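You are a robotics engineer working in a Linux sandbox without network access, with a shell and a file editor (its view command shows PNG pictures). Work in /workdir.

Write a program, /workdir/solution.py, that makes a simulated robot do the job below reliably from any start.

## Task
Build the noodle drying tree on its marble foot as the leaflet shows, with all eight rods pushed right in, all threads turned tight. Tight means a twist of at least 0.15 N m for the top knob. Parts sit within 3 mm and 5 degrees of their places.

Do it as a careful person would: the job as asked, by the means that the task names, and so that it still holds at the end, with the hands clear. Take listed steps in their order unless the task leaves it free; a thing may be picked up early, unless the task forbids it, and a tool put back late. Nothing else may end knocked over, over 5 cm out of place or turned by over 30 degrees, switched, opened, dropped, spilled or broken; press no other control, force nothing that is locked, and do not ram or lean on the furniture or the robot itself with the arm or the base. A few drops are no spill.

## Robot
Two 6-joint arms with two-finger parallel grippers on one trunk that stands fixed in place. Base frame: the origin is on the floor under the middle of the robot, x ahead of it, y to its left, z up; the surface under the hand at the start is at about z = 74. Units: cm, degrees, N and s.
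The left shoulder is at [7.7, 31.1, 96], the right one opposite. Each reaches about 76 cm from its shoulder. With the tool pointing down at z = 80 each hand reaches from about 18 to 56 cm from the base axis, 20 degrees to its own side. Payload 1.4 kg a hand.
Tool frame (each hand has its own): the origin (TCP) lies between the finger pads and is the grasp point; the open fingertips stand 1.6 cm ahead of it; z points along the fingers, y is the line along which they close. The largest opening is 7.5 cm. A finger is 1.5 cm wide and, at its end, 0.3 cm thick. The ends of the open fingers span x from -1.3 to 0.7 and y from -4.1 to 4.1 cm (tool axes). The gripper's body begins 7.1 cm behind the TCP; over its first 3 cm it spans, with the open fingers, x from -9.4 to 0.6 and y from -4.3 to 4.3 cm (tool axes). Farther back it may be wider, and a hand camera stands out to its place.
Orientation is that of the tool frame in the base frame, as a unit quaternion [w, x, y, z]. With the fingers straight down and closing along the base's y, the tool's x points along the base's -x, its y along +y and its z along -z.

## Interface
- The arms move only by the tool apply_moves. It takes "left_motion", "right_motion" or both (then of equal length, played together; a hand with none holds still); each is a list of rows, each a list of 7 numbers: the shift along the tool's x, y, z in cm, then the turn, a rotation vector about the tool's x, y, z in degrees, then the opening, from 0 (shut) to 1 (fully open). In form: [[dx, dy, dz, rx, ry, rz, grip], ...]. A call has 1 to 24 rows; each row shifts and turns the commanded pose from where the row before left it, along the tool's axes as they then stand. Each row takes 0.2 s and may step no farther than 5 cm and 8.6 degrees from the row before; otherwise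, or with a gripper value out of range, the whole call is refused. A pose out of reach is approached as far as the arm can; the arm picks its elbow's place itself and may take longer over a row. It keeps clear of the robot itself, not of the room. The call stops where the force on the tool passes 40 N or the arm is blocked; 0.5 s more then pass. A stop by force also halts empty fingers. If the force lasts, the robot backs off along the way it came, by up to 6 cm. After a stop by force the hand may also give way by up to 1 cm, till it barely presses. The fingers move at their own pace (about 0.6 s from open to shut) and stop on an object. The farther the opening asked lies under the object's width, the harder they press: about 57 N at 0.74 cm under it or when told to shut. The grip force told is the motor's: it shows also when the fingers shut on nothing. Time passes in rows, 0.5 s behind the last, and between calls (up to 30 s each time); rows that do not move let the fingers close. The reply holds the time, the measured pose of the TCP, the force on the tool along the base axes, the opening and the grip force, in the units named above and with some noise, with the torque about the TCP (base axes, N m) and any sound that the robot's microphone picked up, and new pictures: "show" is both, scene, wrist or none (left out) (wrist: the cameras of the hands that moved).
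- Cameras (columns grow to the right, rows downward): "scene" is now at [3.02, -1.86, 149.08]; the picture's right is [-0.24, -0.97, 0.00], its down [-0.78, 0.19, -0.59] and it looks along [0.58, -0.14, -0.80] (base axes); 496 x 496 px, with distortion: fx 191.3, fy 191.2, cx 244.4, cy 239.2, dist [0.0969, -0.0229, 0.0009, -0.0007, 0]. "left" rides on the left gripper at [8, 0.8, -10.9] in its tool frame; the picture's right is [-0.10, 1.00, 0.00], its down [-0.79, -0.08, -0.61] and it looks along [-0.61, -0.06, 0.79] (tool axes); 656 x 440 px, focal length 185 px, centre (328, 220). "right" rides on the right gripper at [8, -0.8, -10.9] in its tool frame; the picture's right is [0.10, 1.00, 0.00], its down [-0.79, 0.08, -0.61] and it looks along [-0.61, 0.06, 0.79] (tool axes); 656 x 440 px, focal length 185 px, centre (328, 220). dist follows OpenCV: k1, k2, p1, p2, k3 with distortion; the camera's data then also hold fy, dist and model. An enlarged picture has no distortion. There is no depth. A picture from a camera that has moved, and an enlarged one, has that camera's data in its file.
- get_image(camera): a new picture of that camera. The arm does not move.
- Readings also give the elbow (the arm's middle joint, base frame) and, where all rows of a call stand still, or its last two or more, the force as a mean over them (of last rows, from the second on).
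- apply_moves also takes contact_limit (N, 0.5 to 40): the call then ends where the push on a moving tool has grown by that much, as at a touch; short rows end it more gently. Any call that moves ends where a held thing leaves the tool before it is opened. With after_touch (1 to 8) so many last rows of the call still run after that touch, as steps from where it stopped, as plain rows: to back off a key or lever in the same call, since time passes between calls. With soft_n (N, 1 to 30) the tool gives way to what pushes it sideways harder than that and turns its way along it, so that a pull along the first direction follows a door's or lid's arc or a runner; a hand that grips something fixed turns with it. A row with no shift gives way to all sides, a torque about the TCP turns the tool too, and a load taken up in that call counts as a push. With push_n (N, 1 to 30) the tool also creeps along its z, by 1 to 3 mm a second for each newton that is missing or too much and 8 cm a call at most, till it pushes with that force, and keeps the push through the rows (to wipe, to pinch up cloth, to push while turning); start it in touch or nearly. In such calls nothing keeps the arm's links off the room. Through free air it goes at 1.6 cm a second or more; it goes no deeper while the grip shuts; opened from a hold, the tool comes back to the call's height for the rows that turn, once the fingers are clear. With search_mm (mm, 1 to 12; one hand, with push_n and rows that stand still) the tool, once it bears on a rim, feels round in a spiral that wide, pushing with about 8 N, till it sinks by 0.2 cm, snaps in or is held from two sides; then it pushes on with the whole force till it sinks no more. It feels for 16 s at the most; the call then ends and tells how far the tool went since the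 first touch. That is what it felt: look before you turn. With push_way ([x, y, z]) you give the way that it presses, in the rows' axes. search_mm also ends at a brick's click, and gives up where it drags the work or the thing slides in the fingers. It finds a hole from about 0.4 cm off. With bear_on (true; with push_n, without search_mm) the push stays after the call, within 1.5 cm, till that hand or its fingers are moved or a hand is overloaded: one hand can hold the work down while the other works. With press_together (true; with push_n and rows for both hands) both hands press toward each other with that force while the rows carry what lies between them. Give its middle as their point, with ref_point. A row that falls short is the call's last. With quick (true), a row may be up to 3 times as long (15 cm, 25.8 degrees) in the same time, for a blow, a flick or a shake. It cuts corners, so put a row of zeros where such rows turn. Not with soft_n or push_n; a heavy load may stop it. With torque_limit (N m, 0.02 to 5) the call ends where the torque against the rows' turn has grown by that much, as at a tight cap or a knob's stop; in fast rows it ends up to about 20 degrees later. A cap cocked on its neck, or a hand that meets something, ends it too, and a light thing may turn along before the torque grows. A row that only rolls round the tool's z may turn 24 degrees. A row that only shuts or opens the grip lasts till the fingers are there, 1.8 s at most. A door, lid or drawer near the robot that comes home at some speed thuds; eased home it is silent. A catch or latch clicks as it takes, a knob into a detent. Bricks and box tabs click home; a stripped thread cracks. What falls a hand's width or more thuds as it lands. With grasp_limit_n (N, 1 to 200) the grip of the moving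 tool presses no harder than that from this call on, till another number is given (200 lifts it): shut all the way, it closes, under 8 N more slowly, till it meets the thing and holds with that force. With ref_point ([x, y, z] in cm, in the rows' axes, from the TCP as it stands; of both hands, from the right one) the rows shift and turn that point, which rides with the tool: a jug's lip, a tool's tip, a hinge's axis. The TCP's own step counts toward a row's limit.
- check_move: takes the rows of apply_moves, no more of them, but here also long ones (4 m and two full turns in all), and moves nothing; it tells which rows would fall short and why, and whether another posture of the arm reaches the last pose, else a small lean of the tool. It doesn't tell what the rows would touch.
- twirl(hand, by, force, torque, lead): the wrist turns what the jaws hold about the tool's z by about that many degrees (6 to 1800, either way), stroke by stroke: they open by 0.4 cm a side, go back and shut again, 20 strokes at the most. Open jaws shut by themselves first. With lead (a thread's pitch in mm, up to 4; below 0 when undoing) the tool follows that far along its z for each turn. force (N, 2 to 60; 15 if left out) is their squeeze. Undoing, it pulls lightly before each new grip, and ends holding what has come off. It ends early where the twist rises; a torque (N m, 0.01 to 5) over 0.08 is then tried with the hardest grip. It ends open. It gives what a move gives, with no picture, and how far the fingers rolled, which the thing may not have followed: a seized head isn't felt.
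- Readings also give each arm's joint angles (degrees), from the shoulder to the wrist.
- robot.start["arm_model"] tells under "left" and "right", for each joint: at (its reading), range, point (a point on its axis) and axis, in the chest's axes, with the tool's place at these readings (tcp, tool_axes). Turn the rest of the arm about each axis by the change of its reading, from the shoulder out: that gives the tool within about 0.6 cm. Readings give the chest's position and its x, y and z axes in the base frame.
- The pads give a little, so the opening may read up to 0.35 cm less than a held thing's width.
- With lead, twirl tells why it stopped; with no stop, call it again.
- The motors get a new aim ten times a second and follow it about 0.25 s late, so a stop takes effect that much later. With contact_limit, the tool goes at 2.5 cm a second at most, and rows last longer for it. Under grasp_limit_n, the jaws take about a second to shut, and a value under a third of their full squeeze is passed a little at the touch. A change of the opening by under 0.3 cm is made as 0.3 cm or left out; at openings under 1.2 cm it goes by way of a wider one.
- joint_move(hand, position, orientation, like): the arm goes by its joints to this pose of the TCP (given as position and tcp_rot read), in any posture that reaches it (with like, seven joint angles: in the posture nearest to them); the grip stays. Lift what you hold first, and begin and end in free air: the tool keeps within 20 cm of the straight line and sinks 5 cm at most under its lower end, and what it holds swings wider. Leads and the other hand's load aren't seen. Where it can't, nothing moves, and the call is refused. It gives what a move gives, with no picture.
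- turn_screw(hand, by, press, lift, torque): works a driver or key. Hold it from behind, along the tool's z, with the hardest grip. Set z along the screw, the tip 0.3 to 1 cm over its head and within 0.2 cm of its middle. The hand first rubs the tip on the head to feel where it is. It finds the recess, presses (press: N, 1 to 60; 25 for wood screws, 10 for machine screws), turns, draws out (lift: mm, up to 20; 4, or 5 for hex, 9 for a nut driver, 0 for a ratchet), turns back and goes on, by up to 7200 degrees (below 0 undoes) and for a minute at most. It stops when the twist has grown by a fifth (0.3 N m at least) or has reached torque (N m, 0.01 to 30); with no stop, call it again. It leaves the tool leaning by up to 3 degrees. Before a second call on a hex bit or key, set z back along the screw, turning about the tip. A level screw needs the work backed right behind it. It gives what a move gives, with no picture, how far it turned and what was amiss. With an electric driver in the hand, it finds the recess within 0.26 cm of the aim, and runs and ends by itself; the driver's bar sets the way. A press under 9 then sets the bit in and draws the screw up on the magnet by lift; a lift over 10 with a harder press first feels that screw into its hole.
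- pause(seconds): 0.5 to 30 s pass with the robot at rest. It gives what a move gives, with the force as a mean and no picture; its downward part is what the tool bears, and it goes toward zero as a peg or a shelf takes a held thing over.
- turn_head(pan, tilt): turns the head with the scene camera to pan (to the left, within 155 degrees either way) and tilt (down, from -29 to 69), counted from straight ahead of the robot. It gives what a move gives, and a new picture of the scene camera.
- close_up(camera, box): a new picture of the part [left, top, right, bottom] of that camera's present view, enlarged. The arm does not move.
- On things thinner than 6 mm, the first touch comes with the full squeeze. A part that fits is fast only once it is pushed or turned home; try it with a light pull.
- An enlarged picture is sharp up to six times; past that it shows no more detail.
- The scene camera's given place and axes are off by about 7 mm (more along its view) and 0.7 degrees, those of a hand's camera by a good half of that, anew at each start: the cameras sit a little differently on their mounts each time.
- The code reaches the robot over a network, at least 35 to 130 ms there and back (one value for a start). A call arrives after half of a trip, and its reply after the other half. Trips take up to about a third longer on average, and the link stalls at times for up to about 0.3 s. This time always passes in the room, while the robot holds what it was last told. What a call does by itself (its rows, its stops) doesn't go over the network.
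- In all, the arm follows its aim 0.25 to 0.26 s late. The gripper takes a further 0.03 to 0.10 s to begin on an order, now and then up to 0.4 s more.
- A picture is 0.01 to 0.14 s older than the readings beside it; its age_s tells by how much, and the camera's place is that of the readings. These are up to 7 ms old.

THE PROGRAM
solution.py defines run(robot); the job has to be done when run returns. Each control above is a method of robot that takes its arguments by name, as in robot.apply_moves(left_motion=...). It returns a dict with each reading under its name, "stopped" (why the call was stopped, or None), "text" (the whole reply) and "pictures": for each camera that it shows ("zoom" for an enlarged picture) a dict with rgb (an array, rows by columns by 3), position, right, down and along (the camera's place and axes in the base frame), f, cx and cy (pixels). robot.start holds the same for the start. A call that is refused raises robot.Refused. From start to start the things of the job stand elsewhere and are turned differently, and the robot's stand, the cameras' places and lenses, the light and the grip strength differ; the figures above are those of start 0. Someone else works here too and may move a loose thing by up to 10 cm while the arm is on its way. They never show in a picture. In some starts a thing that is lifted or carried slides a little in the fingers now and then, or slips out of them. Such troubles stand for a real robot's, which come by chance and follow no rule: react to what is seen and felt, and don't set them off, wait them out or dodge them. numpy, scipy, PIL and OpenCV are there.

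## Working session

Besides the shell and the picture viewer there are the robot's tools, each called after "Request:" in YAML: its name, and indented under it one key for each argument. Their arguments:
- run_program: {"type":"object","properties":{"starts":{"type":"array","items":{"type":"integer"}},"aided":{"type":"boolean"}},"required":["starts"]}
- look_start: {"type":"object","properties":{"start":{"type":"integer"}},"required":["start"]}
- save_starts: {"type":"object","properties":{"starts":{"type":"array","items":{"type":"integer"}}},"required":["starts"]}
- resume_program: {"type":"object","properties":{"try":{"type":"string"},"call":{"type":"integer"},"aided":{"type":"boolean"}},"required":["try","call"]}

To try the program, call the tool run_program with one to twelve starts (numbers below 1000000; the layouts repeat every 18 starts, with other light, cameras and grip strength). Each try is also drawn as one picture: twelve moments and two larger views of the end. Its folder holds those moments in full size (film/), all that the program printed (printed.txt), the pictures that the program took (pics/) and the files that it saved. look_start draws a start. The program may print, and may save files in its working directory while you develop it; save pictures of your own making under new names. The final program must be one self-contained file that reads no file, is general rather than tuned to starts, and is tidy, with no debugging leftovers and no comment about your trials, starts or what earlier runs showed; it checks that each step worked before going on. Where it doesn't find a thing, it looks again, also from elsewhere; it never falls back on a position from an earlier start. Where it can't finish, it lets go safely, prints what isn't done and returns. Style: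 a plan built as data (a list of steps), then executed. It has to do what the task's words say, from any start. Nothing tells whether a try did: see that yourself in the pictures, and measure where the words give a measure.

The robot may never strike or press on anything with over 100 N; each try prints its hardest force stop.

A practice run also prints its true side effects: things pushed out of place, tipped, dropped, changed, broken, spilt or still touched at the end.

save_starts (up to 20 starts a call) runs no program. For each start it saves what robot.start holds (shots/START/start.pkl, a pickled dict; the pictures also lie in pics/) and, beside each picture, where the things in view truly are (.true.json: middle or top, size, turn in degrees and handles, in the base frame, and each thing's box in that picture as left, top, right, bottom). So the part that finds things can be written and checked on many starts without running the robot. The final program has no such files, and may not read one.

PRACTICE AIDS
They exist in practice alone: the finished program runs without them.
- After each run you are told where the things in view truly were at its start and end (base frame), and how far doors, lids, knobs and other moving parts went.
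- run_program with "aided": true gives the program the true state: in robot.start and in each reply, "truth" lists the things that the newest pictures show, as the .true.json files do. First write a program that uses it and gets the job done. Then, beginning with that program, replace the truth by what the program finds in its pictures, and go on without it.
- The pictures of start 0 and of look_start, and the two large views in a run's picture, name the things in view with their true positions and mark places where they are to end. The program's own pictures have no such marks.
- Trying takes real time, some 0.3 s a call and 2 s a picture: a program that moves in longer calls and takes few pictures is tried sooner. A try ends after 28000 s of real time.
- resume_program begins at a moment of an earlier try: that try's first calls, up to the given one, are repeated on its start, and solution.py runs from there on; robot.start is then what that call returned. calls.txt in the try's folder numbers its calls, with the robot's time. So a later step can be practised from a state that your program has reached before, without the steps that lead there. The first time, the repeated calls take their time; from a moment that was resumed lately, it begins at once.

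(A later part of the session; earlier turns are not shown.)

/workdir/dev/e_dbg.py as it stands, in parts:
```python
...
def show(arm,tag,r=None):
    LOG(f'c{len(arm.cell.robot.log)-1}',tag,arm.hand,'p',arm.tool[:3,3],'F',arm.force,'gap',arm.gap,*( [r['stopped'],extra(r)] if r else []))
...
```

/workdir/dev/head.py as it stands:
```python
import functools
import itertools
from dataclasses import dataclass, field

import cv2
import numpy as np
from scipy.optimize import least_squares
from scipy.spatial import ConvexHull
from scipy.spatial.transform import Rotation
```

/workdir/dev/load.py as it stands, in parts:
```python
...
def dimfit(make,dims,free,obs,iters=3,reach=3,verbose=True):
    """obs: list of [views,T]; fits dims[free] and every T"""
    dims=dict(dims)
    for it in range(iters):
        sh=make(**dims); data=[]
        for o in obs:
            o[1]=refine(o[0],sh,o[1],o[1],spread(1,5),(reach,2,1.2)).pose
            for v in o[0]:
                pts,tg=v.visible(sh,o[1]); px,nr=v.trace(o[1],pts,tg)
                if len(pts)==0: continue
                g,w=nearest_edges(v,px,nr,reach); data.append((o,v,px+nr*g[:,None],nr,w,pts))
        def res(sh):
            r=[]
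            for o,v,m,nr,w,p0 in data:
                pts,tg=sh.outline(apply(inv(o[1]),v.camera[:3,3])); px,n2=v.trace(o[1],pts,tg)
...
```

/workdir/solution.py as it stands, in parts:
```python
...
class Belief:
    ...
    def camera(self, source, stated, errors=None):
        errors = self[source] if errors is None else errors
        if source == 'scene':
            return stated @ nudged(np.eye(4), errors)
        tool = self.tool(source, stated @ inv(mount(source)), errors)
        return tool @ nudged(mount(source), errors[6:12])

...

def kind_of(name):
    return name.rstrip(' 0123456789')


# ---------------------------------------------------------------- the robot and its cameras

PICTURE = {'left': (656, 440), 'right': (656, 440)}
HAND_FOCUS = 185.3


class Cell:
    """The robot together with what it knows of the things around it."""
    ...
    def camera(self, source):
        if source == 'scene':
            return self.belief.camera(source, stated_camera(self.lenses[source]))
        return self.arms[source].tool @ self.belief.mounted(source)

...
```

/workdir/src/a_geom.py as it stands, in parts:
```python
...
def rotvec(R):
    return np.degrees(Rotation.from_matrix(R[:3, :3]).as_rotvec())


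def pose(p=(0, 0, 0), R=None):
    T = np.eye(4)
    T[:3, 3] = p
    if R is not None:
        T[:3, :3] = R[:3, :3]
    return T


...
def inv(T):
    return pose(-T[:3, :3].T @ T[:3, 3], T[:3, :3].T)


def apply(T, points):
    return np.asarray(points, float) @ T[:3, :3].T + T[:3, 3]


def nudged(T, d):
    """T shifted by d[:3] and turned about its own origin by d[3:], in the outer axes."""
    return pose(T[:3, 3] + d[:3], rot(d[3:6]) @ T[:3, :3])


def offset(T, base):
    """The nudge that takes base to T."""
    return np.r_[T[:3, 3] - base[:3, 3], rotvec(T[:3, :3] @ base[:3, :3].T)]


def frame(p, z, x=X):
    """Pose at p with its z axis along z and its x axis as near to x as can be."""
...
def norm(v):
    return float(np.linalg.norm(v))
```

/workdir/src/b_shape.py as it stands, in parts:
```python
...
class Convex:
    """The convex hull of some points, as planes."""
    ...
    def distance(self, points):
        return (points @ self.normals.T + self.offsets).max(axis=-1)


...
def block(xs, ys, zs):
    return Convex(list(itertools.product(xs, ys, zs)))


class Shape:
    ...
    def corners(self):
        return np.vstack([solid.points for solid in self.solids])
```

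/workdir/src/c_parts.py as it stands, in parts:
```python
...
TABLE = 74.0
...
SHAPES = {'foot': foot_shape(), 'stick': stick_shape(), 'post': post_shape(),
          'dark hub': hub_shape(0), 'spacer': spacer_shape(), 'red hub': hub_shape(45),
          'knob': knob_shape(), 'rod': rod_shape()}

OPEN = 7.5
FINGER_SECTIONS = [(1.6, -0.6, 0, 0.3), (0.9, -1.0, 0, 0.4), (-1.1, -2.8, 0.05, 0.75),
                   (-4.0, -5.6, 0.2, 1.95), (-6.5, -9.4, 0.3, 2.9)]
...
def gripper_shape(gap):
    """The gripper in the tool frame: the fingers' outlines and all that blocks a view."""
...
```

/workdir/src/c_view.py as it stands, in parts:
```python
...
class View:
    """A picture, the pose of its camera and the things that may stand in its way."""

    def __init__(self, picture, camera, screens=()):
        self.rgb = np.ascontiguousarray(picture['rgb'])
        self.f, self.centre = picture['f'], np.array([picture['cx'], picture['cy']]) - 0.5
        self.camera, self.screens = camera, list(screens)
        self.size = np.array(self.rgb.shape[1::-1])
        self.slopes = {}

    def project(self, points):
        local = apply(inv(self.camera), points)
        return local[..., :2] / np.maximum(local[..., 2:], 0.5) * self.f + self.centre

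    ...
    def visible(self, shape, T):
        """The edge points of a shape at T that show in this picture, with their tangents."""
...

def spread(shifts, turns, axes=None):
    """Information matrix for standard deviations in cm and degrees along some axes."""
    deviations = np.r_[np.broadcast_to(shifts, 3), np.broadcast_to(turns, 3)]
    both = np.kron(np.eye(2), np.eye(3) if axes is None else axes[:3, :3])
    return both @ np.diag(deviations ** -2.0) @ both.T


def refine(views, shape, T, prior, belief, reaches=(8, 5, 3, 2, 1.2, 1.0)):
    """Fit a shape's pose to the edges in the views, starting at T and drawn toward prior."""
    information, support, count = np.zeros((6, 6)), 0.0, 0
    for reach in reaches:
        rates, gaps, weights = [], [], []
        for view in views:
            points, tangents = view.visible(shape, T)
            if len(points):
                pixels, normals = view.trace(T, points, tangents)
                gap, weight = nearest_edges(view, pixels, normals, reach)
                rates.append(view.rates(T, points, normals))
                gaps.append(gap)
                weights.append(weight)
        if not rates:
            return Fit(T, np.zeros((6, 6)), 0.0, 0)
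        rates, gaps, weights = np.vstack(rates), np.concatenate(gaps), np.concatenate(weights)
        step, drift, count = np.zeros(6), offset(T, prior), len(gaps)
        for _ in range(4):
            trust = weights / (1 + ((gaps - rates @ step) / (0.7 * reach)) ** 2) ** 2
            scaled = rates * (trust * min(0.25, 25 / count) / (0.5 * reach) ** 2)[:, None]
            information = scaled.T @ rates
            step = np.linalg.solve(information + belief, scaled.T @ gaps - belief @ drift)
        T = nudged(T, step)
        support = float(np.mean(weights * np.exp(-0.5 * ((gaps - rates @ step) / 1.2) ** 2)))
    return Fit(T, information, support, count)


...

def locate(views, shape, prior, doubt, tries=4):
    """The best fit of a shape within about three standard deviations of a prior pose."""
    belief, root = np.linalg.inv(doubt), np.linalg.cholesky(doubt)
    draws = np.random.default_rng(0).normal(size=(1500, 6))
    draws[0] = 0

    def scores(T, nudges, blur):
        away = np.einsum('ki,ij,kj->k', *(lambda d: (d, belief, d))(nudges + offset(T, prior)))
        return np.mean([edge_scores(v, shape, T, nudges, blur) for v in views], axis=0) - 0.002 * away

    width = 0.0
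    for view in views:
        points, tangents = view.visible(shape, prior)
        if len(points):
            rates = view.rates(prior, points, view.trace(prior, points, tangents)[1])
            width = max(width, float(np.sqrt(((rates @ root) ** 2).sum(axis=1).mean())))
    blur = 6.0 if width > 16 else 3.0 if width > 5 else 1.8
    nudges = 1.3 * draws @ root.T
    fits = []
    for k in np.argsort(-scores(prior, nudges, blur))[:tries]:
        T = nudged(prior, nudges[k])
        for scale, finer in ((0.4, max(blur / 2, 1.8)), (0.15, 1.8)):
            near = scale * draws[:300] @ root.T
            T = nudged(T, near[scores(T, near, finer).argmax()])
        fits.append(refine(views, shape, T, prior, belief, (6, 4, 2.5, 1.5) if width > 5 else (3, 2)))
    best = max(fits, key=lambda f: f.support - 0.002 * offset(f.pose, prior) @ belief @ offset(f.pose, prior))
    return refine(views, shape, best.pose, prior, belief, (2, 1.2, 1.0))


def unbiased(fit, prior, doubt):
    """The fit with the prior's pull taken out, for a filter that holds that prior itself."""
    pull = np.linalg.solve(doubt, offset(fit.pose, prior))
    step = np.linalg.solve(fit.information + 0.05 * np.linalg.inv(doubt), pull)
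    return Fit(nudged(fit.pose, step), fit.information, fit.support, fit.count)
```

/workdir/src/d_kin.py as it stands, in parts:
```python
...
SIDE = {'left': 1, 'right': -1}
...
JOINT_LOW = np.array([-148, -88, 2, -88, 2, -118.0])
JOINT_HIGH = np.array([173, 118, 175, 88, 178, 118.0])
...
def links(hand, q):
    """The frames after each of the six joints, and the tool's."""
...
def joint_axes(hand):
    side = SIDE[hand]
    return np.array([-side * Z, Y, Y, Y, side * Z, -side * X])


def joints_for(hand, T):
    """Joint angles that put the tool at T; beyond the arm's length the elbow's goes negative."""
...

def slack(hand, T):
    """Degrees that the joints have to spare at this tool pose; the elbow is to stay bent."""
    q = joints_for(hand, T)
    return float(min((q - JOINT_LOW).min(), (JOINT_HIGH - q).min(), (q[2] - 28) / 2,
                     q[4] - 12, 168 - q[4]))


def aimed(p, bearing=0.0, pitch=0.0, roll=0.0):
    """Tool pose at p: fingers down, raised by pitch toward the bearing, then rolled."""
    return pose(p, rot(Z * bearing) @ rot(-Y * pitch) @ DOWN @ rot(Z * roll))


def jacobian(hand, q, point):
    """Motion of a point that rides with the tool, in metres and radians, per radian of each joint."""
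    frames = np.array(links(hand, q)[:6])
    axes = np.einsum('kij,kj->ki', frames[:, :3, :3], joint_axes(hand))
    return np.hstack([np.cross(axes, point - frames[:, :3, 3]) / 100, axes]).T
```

View /tmp/a.png

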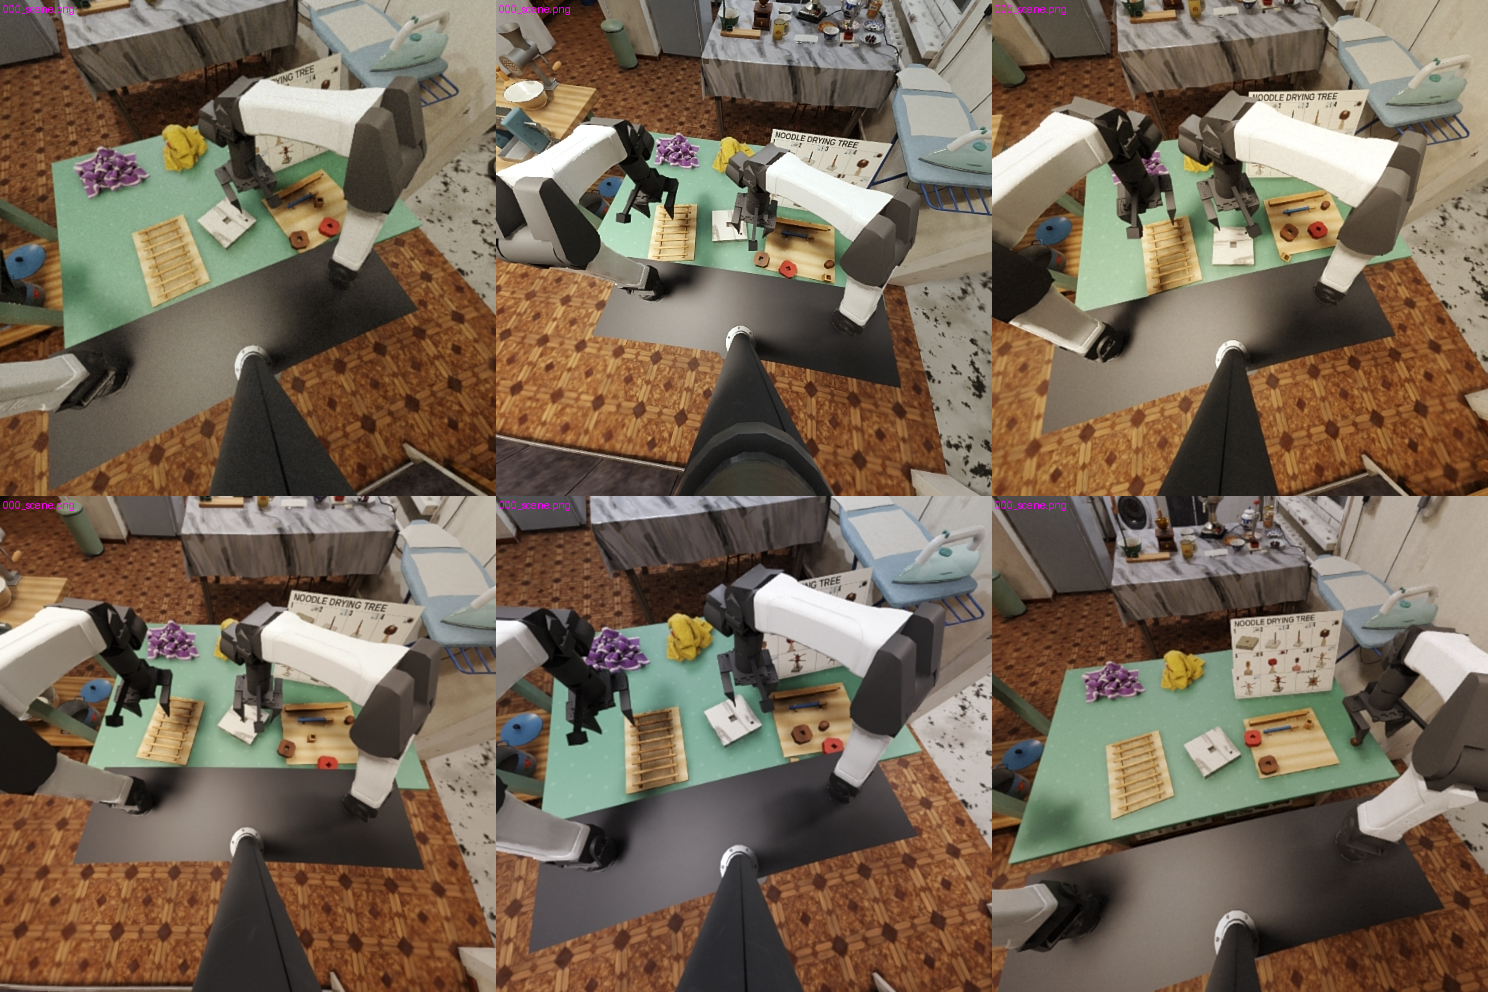

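View /tmp/b.png

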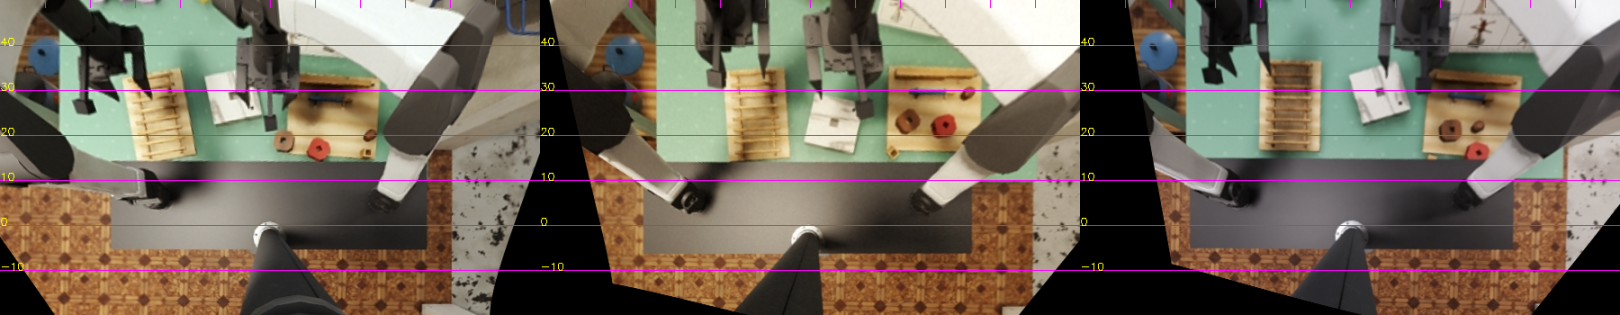

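```bash
cd /workdir && cp -r src dev/src_v1 && cat > src/e_belief.py <<'E'
# ---------------------------------------------------------------- what is known, and how well

LINK_MASSES = [(1, (0, 0, 13), 1.3), (2, (12, 0, 4), 1.0), (3, (4, 0, 2), 0.45),
               (4, (2, 0, 0), 0.4), (5, (8, 0, -1), 0.8)]
# An arm's errors: six joint offsets, the sag of four joints, and a nudge that holds only nearby.
ZEROS, SAG, LOCAL = slice(0, 6), slice(6, 10), slice(10, 16)
ARM_DOUBT = np.r_[0.6, 1.0, 1.2, 2.5, 2.0, 3.0, 0.05, 0.1, 0.3, 0.3, [0.06] * 3, [0.2] * 3]
USUAL_SAG = (0.05, 0.15, 0.45, 0.45)


def mount(hand):
    """Where a hand's camera is meant to sit in the tool frame."""
    side = SIDE[hand]
    return frame((8, 0.8 * side, -10.9), (-0.6085, -0.0596 * side, 0.791), (-0.0975 * side, 0.995, 0))


def gravity_torques(hand, q):
    frames = np.array(links(hand, q)[:6])
    axes = np.einsum('kij,kj->ki', frames[:, :3, :3], joint_axes(hand))
    torques = np.zeros(6)
    for link, centre, mass in LINK_MASSES:
        levers = apply(frames[link], centre) - frames[:link + 1, :3, 3]
        torques[:link + 1] += (np.cross(levers, -0.0981 * mass * Z) * axes[:link + 1]).sum(axis=1)
    return torques


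def lever(arm):
    """Turns a nudge about one point into the same nudge about a point that far away."""
    matrix = np.eye(6)
    matrix[:3, 3:] = np.radians(np.cross(np.eye(3), arm).T)
    return matrix


class Belief:
    """A Kalman filter over the arms' errors and the poses of cameras and things.

    Each pose is kept relative to a parent: the room, the head, a hand or another thing.
    """

    def __init__(self):
        self.values, self.slots, self.parents, self.cov = {}, {}, {}, np.zeros((0, 0))
        self.motors, self.head = {}, np.eye(4)
        for hand in SIDE:
            self.put(hand, np.r_[np.zeros(6), USUAL_SAG, np.zeros(6)], np.diag(ARM_DOUBT ** 2))
            self.put(hand + ' camera', mount(hand), doubt(0.35, 0.3), hand)
        self.put('scene camera', np.eye(4), doubt((0.5, 0.5, 0.9), 0.5), 'head')

    def __getitem__(self, name):
        """The pose of something in the room."""
        if name is None or name == 'head':
            return self.head if name else np.eye(4)
        if name in SIDE:
            return nudged(links(name, self.joints(name))[-1], self.values[name][LOCAL])
        return self[self.parents[name]] @ self.values[name]

    def joint_errors(self, hand, q):
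        errors = self.values[hand]
        return errors[ZEROS] + np.r_[0, errors[SAG], 0] * gravity_torques(hand, q)

    def joints(self, hand):
        return self.motors[hand] + self.joint_errors(hand, self.motors[hand])

    def motors_for(self, hand, T):
        """What the motors read when the tool truly is at T."""
        q = joints_for(hand, nudged(T, -self.values[hand][LOCAL]))
        return q - self.joint_errors(hand, q - self.joint_errors(hand, q))

    def moved(self, hand, motors):
        """Take in new motor readings; the farther the arm went, the less its local error holds."""
        kept = np.exp(-norm(motors - self.motors.get(hand, motors)) / 60)
        self.motors[hand] = motors
        local = np.arange(len(self.cov))[self.slots[hand]][LOCAL]
        self.values[hand][LOCAL] *= kept
        self.cov[local] *= kept
        self.cov[:, local] *= kept
        self.cov[local, local] += (1 - kept ** 2) * ARM_DOUBT[LOCAL] ** 2

    def put(self, name, value, cov, parent=None):
        """Enter something anew, unrelated to all else."""
        if name not in self.slots:
            self.slots[name] = slice(len(self.cov), len(self.cov) + len(cov))
            self.cov = np.pad(self.cov, (0, len(cov)))
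        slot = self.slots[name]
        self.cov[slot], self.cov[:, slot] = 0, 0
        self.values[name], self.parents[name], self.cov[slot, slot] = value, parent, cov

    def loosen(self, name, cov):
        """Allow for a thing having moved; cov is given in the room's axes."""
        slot, back = self.slots[name], twice(self[self.parents[name]]).T
        self.cov[slot, slot] += back @ cov @ back.T

    def rates(self, name, point):
        """The nudge about a point that something undergoes for a unit of each unknown."""
        rates = np.zeros((6, len(self.cov)))
        while name in self.slots:
            carry = lever(point - self[name][:3, 3])
            if name in SIDE:
                joints = jacobian(name, self.joints(name), point)
                joints[:3] *= np.radians(100)
                sag = (joints * gravity_torques(name, self.motors[name]))[:, 1:5]
                rates[:, self.slots[name]] = np.hstack([joints, sag, carry])
            else:
                rates[:, self.slots[name]] = carry @ twice(self[self.parents[name]])
            name = self.parents[name]
        return rates

    def between(self, name, other):
        point = self[name][:3, 3]
        return self.rates(name, point) - self.rates(other, point)

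    def doubt(self, name, other=None):
        """Covariance of where something is in relation to something else."""
        rates = self.between(name, other)
        return rates @ self.cov @ rates.T + doubt(0.002, 0.01)

    def attach(self, name, parent):
        """From now on a thing goes with a new parent."""
        change = np.eye(len(self.cov))
        change[self.slots[name]] = twice(self[parent]).T @ self.between(name, parent)
        self.cov = change @ self.cov @ change.T
        self.values[name], self.parents[name] = inv(self[parent]) @ self[name], parent

    def relate(self, name, other, T, information, noise=0.0):
        """Take in that something is at T, supposing that the other is where it is believed to be."""
        rates, miss = self.between(name, other), offset(T, self[name])
        shared = self.cov @ rates.T
        gain = shared @ information @ np.linalg.inv(np.eye(6) + (rates @ shared + noise) @ information)
        step = gain @ miss
        self.cov -= gain @ shared.T
        self.cov = (self.cov + self.cov.T) / 2
        for key, value in self.values.items():
            part = step[self.slots[key]]
            self.values[key] = nudged(value, part) if value.ndim == 2 else value + part
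E
python3 - <<'E'
import re
p='/workdir/src/c_view.py';s=open(p).read()
a=s.index('def spread(');b=s.index('def refine(')
s=s[:a]+s[b:]
s=s.replace("def locate(views, shape, prior, doubt, tries=4):","def locate(views, shape, prior, cov, tries=4):").replace("np.linalg.inv(doubt), np.linalg.cholesky(doubt)","np.linalg.inv(cov), np.linalg.cholesky(cov)")
s=s.replace("def unbiased(fit, prior, doubt)","def unbiased(fit, prior, cov)").replace("solve(doubt,","solve(cov,").replace("np.linalg.inv(doubt), pull","np.linalg.inv(cov), pull")
open(p,'w').write(s)
p='/workdir/src/a_geom.py';s=open(p).read()
s+='''

def twice(T):
    """The rotation of T, for both halves of a nudge."""
    return np.kron(np.eye(2), T[:3, :3])


def doubt(shifts, turns, axes=np.eye(3)):
    """Covariance of a nudge, from standard deviations in cm and degrees along some axes."""
    deviations = np.r_[np.broadcast_to(shifts, 3), np.broadcast_to(turns, 3)]
    return twice(axes) @ np.diag(deviations ** 2.0) @ twice(axes).T


def firmness(shifts, turns, axes=np.eye(3)):
    """The inverse of that covariance; a deviation may be infinite."""
    return doubt(1 / np.asarray(shifts, float), 1 / np.asarray(turns, float), axes)
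'''
open(p,'w').write(s)
E
sed -i 's/spread(1,5)/firmness(1,5)/' dev/load.py
cat > src/f_plan.py <<'E'
# ---------------------------------------------------------------- room for the arms

ARM_SOLIDS = [(1, block((-4.5, 4.5), (-5.5, 5.5), (0, 31))), (2, block((-4, 28), (-4.5, 4.5), (0.5, 10.5))),
              (3, block((-4, 11), (-4.5, 4.5), (-4, 7.5)))]
CAMERA_SOLIDS = [block((6.6, 10), (-2.2, 2.2), (-14, -10.6)), block((-2, 7), (-1.4, 1.4), (-13, -11.8))]


def surface_points(solids, spacing=1.0):
    """Points along the lines between each solid's corners."""
    points = []
    for solid in solids:
        for a, b in itertools.combinations(solid.points, 2):
            points.append(np.linspace(a, b, 2 + int(norm(b - a) / spacing)))
    points = np.vstack(points)
    return points[np.unique((points / (0.7 * spacing)).round(), axis=0, return_index=True)[1]]


def grid(xs, ys, zs):
    return np.stack(np.meshgrid(xs, ys, zs), axis=-1).reshape(-1, 3)


TRUNK = np.vstack([grid([16.0], np.arange(-41, 42, 1.5), [86.0, 88.0, 90.0]),
                   grid(np.arange(-6, 16, 2.0), np.r_[-41, np.arange(-20, 21, 2.5), 41], [90.0]),
                   grid([4.0], [-3.0, 0, 3.0], np.arange(90, 150, 2.0))])


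@functools.cache
def part_points(kind):
    return surface_points(SHAPES[kind].solids, 1.5 if kind == 'foot' else 0.6)


@dataclass
class Room:
    """What an arm has to keep clear of: points, and slabs given as (pose of the top, half sizes)."""
    points: np.ndarray
    slabs: list

    def height(self, points):
        """How far the nearest of some points is from the table and the slabs."""
        least = points[:, 2].min() - TABLE
        for top, halves in self.slabs:
            local = apply(inv(top), points)
            beside = (np.abs(local[:, :2]) - halves).max(axis=1)
            least = min(least, np.maximum(local[:, 2], beside).min())
        return least


class Body:
    """An arm with its hand at one opening and what it holds, as convex pieces."""

    def __init__(self, hand, gap, load=None):
        self.hand = hand
        self.pieces = ARM_SOLIDS + [(6, s) for s in gripper_shape(round(gap, 1)).solids + CAMERA_SOLIDS]
        if load is not None:
            kind, grip = load
            self.pieces = self.pieces + [(6, Convex(apply(grip, SHAPES[kind].corners())))]
        self.reach = np.vstack([solid.points for link, solid in self.pieces if link == 6])

    def clearance(self, q, room, enough=4.0):
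        frames = links(self.hand, q)
        least = min(enough, room.height(apply(frames[6], self.reach)))
        for link in (6, 3, 2, 1):
            solids = [solid for k, solid in self.pieces if k == link]
            local = apply(inv(frames[link]), room.points)
            local = within(local, np.min([s.low for s in solids], 0), np.max([s.high for s in solids], 0), least)
            for solid in solids:
                near = within(local, solid.low, solid.high, least)
                if len(near):
                    least = min(least, solid.distance(near).min())
        return float(least)

    def points(self, q):
        frames = links(self.hand, q)
        return np.vstack([apply(frames[link], surface_points([solid], 2.5)) for link, solid in self.pieces])


def within(points, low, high, margin):
    margin = max(margin, 0.0)
    return points[np.all((points > low - margin) & (points < high + margin), axis=1)]


def joint_steps(a, b, degrees):
    travel = np.abs(b - a) @ (1.6, 1.4, 1.2, 0.8, 0.7, 0.5)
    return np.linspace(a, b, 2 + int(travel / degrees))[1:]


def route(body, start, goal, room, margin=2.5):
    """Corners of a free way in joint space, or None."""
    margins = [min(margin, body.clearance(q, room) - 0.15) for q in (start, goal)]

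    def free(a, b):
        for q in joint_steps(a, b, 2.5):
            near = [m + 0.06 * np.abs(q - end).sum() for m, end in zip(margins, (start, goal))]
            if body.clearance(q, room, margin) < min(margin, *near):
                return False
        return True

    if free(start, goal):
        return [start, goal]
    rng = np.random.default_rng(1)
    low = np.maximum(np.minimum(start, goal) - (25, 35, 35, 45, 45, 60), JOINT_LOW + (6, 6, 20, 6, 12, 6))
    high = np.minimum(np.maximum(start, goal) + (25, 15, 25, 35, 45, 60), JOINT_HIGH - (6, 6, 20, 6, 12, 6))
    trees = [[[start]], [[goal]]]
    for turn_number in range(1200):
        own, other = trees[turn_number % 2], trees[1 - turn_number % 2]
        target = rng.uniform(low, high)
        branch = min(own, key=lambda way: norm(way[-1] - target))
        q = branch[-1] + (target - branch[-1]) * min(1, rng.uniform(8, 45) / norm(target - branch[-1]))
        if free(branch[-1], q):
            own.append(branch + [q])
            meeting = min(other, key=lambda way: norm(way[-1] - q))
            if free(q, meeting[-1]):
                way = own[-1] + meeting[::-1]
                return straightened(way[::-1] if turn_number % 2 else way, free)
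    return None


def straightened(way, free):
    for _ in range(3):
        way = [way[0]] + [q for a, b in zip(way, way[1:]) for q in ((a + b) / 2, b)]
        kept, k = [way[0]], 0
        while k < len(way) - 1:
            k = next(j for j in range(len(way) - 1, k, -1) if j == k + 1 or free(way[k], way[j]))
            kept.append(way[k])
        way = kept
    return way
E
cat > src/g_arm.py <<'E'
# ---------------------------------------------------------------- moving an arm

BASE_PLAY = 0.1
STIFFNESS = np.array([80, 80, 80, 10, 10, 10.0])
FRICTION = np.array([0.12, 0.32, 0.3, 0.25, 0.15, 0.25])


class Trouble(Exception):
    """A step did not work out."""


class Arm:
    """One arm, moved by true tool poses; it makes up for its joints' friction and give."""

    def __init__(self, cell, hand):
        self.cell, self.hand, self.belief = cell, hand, cell.belief
        self.camera = hand + ' camera'
        self.opening, self.play, self.held = 1.0, 0.0, None
        self.drift, self.bias = np.zeros(6), np.zeros(6)
        self.motors = self.command = None

    def read(self, reply):
        w, *xyz = reply[self.hand + '_tcp_rot']
        self.reading = pose(reply[self.hand + '_position'], Rotation.from_quat([*xyz, w]).as_matrix())
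        self.gap = reply[self.hand + '_finger_gap']
        motors = joints_for(self.hand, self.reading)
        if self.command is None:
            self.command = self.reading
        else:
            self.play = float(np.clip(self.play - (motors - self.motors)[0], -BASE_PLAY, BASE_PLAY))
        self.motors = motors
        self.belief.moved(self.hand, motors + np.eye(6)[0] * self.play)

    @property
    def tool(self):
        return self.belief[self.hand]

    @property
    def joints(self):
        return joints_for(self.hand, self.tool)

    @property
    def grip(self):
        """Where the held thing is in the tool frame."""
        return self.belief.values[self.held]

    def body(self):
        load = (kind_of(self.held), self.grip) if self.held else None
        return Body(self.hand, max(self.gap, self.opening * OPEN), load)

    def spare(self, T):
        """Degrees that the motors have to spare with the tool truly at T."""
        return slack(joints_for(self.hand, T) - self.belief.values[self.hand][ZEROS] - (0, 0.5, 0.6, 0.3, 0, 0))

    def give(self, T, load, point):
        """How far the joints give way when the tool exerts a force and a torque at a point."""
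        rates = jacobian(self.hand, joints_for(self.hand, T), apply(T, point))
        return np.degrees(rates.T @ np.r_[load, 0, 0, 0][:6] / STIFFNESS)

    def load(self, point=(0, 0, 0)):
        """The force and torque that the tool exerts, told by how far the joints have given way."""
        lag = joints_for(self.hand, self.command) - self.motors - self.bias - FRICTION * self.drift
        rates = jacobian(self.hand, self.joints, apply(self.tool, point))
        return np.linalg.lstsq(rates.T, STIFFNESS * np.radians(lag), rcond=None)[0]

    def commands(self, poses, load=(0, 0, 0), point=(0, 0, 0)):
        """The commands under which the tool goes through these poses while it exerts a load."""
        commands, last = [], self.belief.motors[self.hand]
        for T in poses:
            q = self.belief.motors_for(self.hand, T)
            self.drift, last = np.clip(self.drift + (q - last) / 0.12, -1, 1), q
            lead = self.bias + (FRICTION + np.eye(6)[0] * BASE_PLAY) * self.drift
            commands.append(links(self.hand, q + lead + self.give(T, load, point))[-1])
        return commands

    def rows(self, commands, step=3.5, degrees=8.0):
        """Rows that lead the command through these poses, on straight lines between them."""
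        rows = []
        for goal in commands:
            d = offset(goal, self.command)
            count = int(max(norm(d[:3]) / step, norm(d[3:]) / degrees)) + 1
            marks = [nudged(self.command, d * k / count) for k in range(count + 1)]
            for a, b in zip(marks, marks[1:]):
                D = inv(a) @ b
                rows.append([*map(float, D[:3, 3]), *map(float, rotvec(D)), self.opening])
            self.command = goal
        return rows

    def drive(self, commands, step=3.5, degrees=8.0, **options):
        rows = self.rows(commands, step, degrees)
        for k in range(0, len(rows), 24):
            reply = self.cell.call('apply_moves', **{self.hand + '_motion': rows[k:k + 24]}, **options)
            if reply['stopped']:
                self.command, self.bias = self.reading, np.zeros(6)
                break
        return reply

    def move(self, *poses, load=(0, 0, 0), point=(0, 0, 0), **options):
        return self.drive(self.commands(poses, load, point), **options)

    def glide(self, T, step=1.5, **options):
        """Go to T on a straight line."""
        start, d = self.tool, offset(T, self.tool)
        count = int(max(norm(d[:3]) / step, norm(d[3:]) / 6)) + 1
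        return self.move(*(nudged(start, d * (k + 1) / count) for k in range(count)), **options)

    def learn(self, T):
        """In free air, what a move to T fell short by is added to the next ones."""
        short = self.belief.motors_for(self.hand, T) - self.belief.motors[self.hand]
        self.bias = np.clip(self.bias + 0.7 * short, -2, 2)

    def settle(self, T, point=(0, 0, 0), within=0.1, tries=4):
        """In free air, bring a point of the tool to where T puts it."""
        for _ in range(tries):
            d = offset(T @ pose(point), self.tool @ pose(point))
            if norm(d[:3]) < within and norm(d[3:]) < 0.4 + 3 * within:
                break
            self.glide(T)
            self.learn(T)

    def set_gap(self, gap, **options):
        self.opening = float(np.clip(gap / OPEN, 0, 1))
        return self.drive([self.command], **options)

    def travel(self, T, ignore=(), margin=2.5):
        """Go to T on a way that keeps clear of everything known."""
        way = route(self.body(), self.joints, joints_for(self.hand, T), self.cell.room(self, ignore), margin)
        if way is None:
            raise Trouble(f'no free way for the {self.hand} arm')
        poses = [self.tool]
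        for a, b in zip(way, way[1:]):
            fine = [links(self.hand, q)[-1] for q in joint_steps(a, b, 1.0)]
            for this, following in zip(fine, fine[1:] + [None]):
                d = offset(following, poses[-1]) if following is not None else np.full(6, np.inf)
                if norm(d[:3]) > 3.3 or norm(d[3:]) > 7.5:
                    poses.append(this)
        reply = self.move(*poses[1:], step=4.5, degrees=8.5)
        if reply['stopped'] or norm(offset(T, self.tool)[:3]) > 2.5:
            raise Trouble(f'the {self.hand} arm was held up: {reply["stopped"]}')
        self.learn(T)
E
python3 - <<'E'
p='/workdir/src/d_kin.py';s=open(p).read()
a=s.index('def slack(');b=s.index('def aimed(')
s=s[:a]+'''def slack(q):
    """Degrees that the joints have to spare; elbow and wrist are to stay bent."""
    return float(min((q - JOINT_LOW).min(), (JOINT_HIGH - q).min(), (q[2] - 28) / 2,
                     q[4] - 12, 168 - q[4]))


'''+s[b:]
open(p,'w').write(s)
p='/workdir/src/c_parts.py';s=open(p).read()
s=s.replace("\nOPEN = 7.5","""

def kind_of(name):
    return name.rstrip(' 0123456789')


def shape_of(name):
    return SHAPES[kind_of(name)]


OPEN = 7.5""")
open(p,'w').write(s)
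E
cat > src/h_cell.py <<'E'
# ---------------------------------------------------------------- the robot and its cameras

def stated_camera(picture):
    return frame(picture['position'], picture['along'], np.array(picture['right'], float))


class Cell:
    """The robot together with what it knows of the things around it."""

    def __init__(self, robot):
        self.robot, self.belief = robot, Belief()
        self.arms = {hand: Arm(self, hand) for hand in SIDE}
        self.things, self.slabs, self.furniture = [], [], TRUNK
        self.lenses = {name + ' camera': picture for name, picture in robot.start['pictures'].items()}
        self.belief.head = stated_camera(self.lenses['scene camera'])
        for arm in self.arms.values():
            arm.read(robot.start)

    def call(self, control, **arguments):
        reply = getattr(self.robot, control)(**arguments)
        if 'left_position' in reply:
            for arm in self.arms.values():
                arm.read(reply)
        return reply

    def other(self, arm):
        return next(a for a in self.arms.values() if a is not arm)

    def enter(self, name, T, cov, parent=None):
        """Enter a thing at T in the room; cov tells its doubt in relation to its parent."""
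        if name not in self.things:
            self.things.append(name)
        back = inv(self.belief[parent])
        self.belief.put(name, back @ T, twice(back) @ cov @ twice(back).T, parent)

    def room(self, arm, ignore=()):
        """All that an arm may run into."""
        other = self.other(arm)
        points = [self.furniture, other.body().points(other.joints)]
        points += [apply(self.belief[name], part_points(kind_of(name))) for name in self.things
                   if name not in (*ignore, arm.held, other.held)]
        foot = [(self.belief['foot'], (7.5, 7.5))] if 'foot' in self.things and 'foot' not in ignore else []
        return Room(np.vstack(points), self.slabs + foot)

    def screens(self, camera, skip=()):
        """What may hide a thing from a camera, and by how much to widen it."""
        screens = [(shape_of(name), self.belief[name], 0.08) for name in self.things if name not in skip]
        for arm in self.arms.values():
            screens.append((gripper_shape(round(arm.gap, 1)), arm.tool, 0.12 if arm.camera == camera else 0.5))
        return screens

    def snap(self, camera, points, margin=1.0):
        """An enlarged picture that takes in these points and a margin around them."""
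        lens = self.lenses[camera]
        view = View(lens, self.belief[camera])
        pixels = view.project(points)
        if 'dist' in lens:
            k1, k2 = lens['dist'][:2]
            r2 = np.minimum((((pixels - view.centre) / view.f) ** 2).sum(axis=1, keepdims=True), 2.5)
            pixels = view.centre + (pixels - view.centre) * (1 + k1 * r2 + k2 * r2 ** 2)
        border = margin * view.f / np.linalg.norm(points - view.camera[:3, 3], axis=1).min()
        low = np.clip(pixels.min(axis=0) - border, 0, view.size)
        high = np.clip(pixels.max(axis=0) + border, 0, view.size)
        half = view.size * np.clip(((high - low) / view.size).max(), 1 / 6, 1) / 2
        middle = np.clip((low + high) / 2, half, view.size - half)
        box = [int(round(v)) for v in (*(middle - half), *(middle + half))]
        picture = self.call('close_up', camera=camera.split()[0], box=box)['pictures']['zoom']
        return View(picture, view.camera, camera)

    def measure(self, view, name, least=0.4):
        """Fit a thing in a picture just taken and, if it is there, take that in."""
        prior, cov = self.belief[name], 2 * self.belief.doubt(name, view.name) + doubt(0.02, 0.1)
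        view.camera, view.screens = self.belief[view.name], self.screens(view.name, [name])
        fit = locate([view], shape_of(name), prior, cov)
        self.note(view, name, fit, prior)
        if fit.support < least or fit.count < 12:
            return False
        noise = self.sight_noise(view, name, fit.pose)
        self.belief.relate(name, view.name, unbiased(fit, prior, cov).pose, fit.information, noise)
        return True

    @staticmethod
    def sight_noise(view, name, T):
        """What a fit can be off by because the drawn shape is not quite the real one."""
        seen = apply(T, view.visible(shape_of(name), T)[0])
        middle, size = seen.mean(axis=0), norm(np.ptp(seen, axis=0))
        sight = middle - view.camera[:3, 3]
        carry = lever(T[:3, 3] - middle)
        noise = doubt((0.012, 0.012, 0.012 + 0.04 * norm(sight) / size), 0.05 + 1.2 / size, frame(middle, sight))
        return carry @ noise @ carry.T

    def look(self, camera, *names, points=None, margin=1.5):
        """Take one picture of some things, or of these points of them; tell which were there."""
        if points is None:
            points = np.vstack([apply(self.belief[name], shape_of(name).corners()) for name in names])
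        view = self.snap(camera, points, margin)
        return [name for name in names if self.measure(view, name)]

    def calibrate_hand(self, arm):
        """Find how a hand's camera sits on its mount from where the open fingers show."""
        tips = np.array([(0.6, y, z) for y in (-5.5, 5.5) for z in (-3.5, 1.6)])
        view, tool = self.snap(arm.camera, apply(arm.tool, tips)), arm.tool
        cov = self.belief.doubt(arm.hand, arm.camera)
        fit = locate([view], gripper_shape(round(arm.gap, 1)), tool, cov)
        if fit.support > 0.6:
            noise = doubt((0.04, 0.01, 0.06), 0.3, tool)
            self.belief.relate(arm.hand, arm.camera, unbiased(fit, tool, cov).pose, fit.information, noise)
        return fit.support > 0.6

    def note(self, view, name, fit, prior):
        pass
E
python3 - <<'E'
p='/workdir/src/c_view.py';s=open(p).read()
s=s.replace("def __init__(self, picture, camera, screens=()):","def __init__(self, picture, camera, name=None):").replace("self.camera, self.screens = camera, list(screens)","self.camera, self.name, self.screens = camera, name, []")
open(p,'w').write(s)
E
python3 -c "
import pickle;d=pickle.load(open('/workdir/shots/3/start.pkl','rb'));print({c:list(p) for c,p in d['pictures'].items()})"
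```

```text
{'scene': ['position', 'right', 'down', 'along', 'f', 'cx', 'cy', 'fy', 'dist', 'model', 'age_s', 'rgb'], 'right': ['position', 'right', 'down', 'along', 'f', 'cx', 'cy', 'age_s', 'rgb'], 'left': ['position', 'right', 'down', 'along', 'f', 'cx', 'cy', 'age_s', 'rgb']}
```

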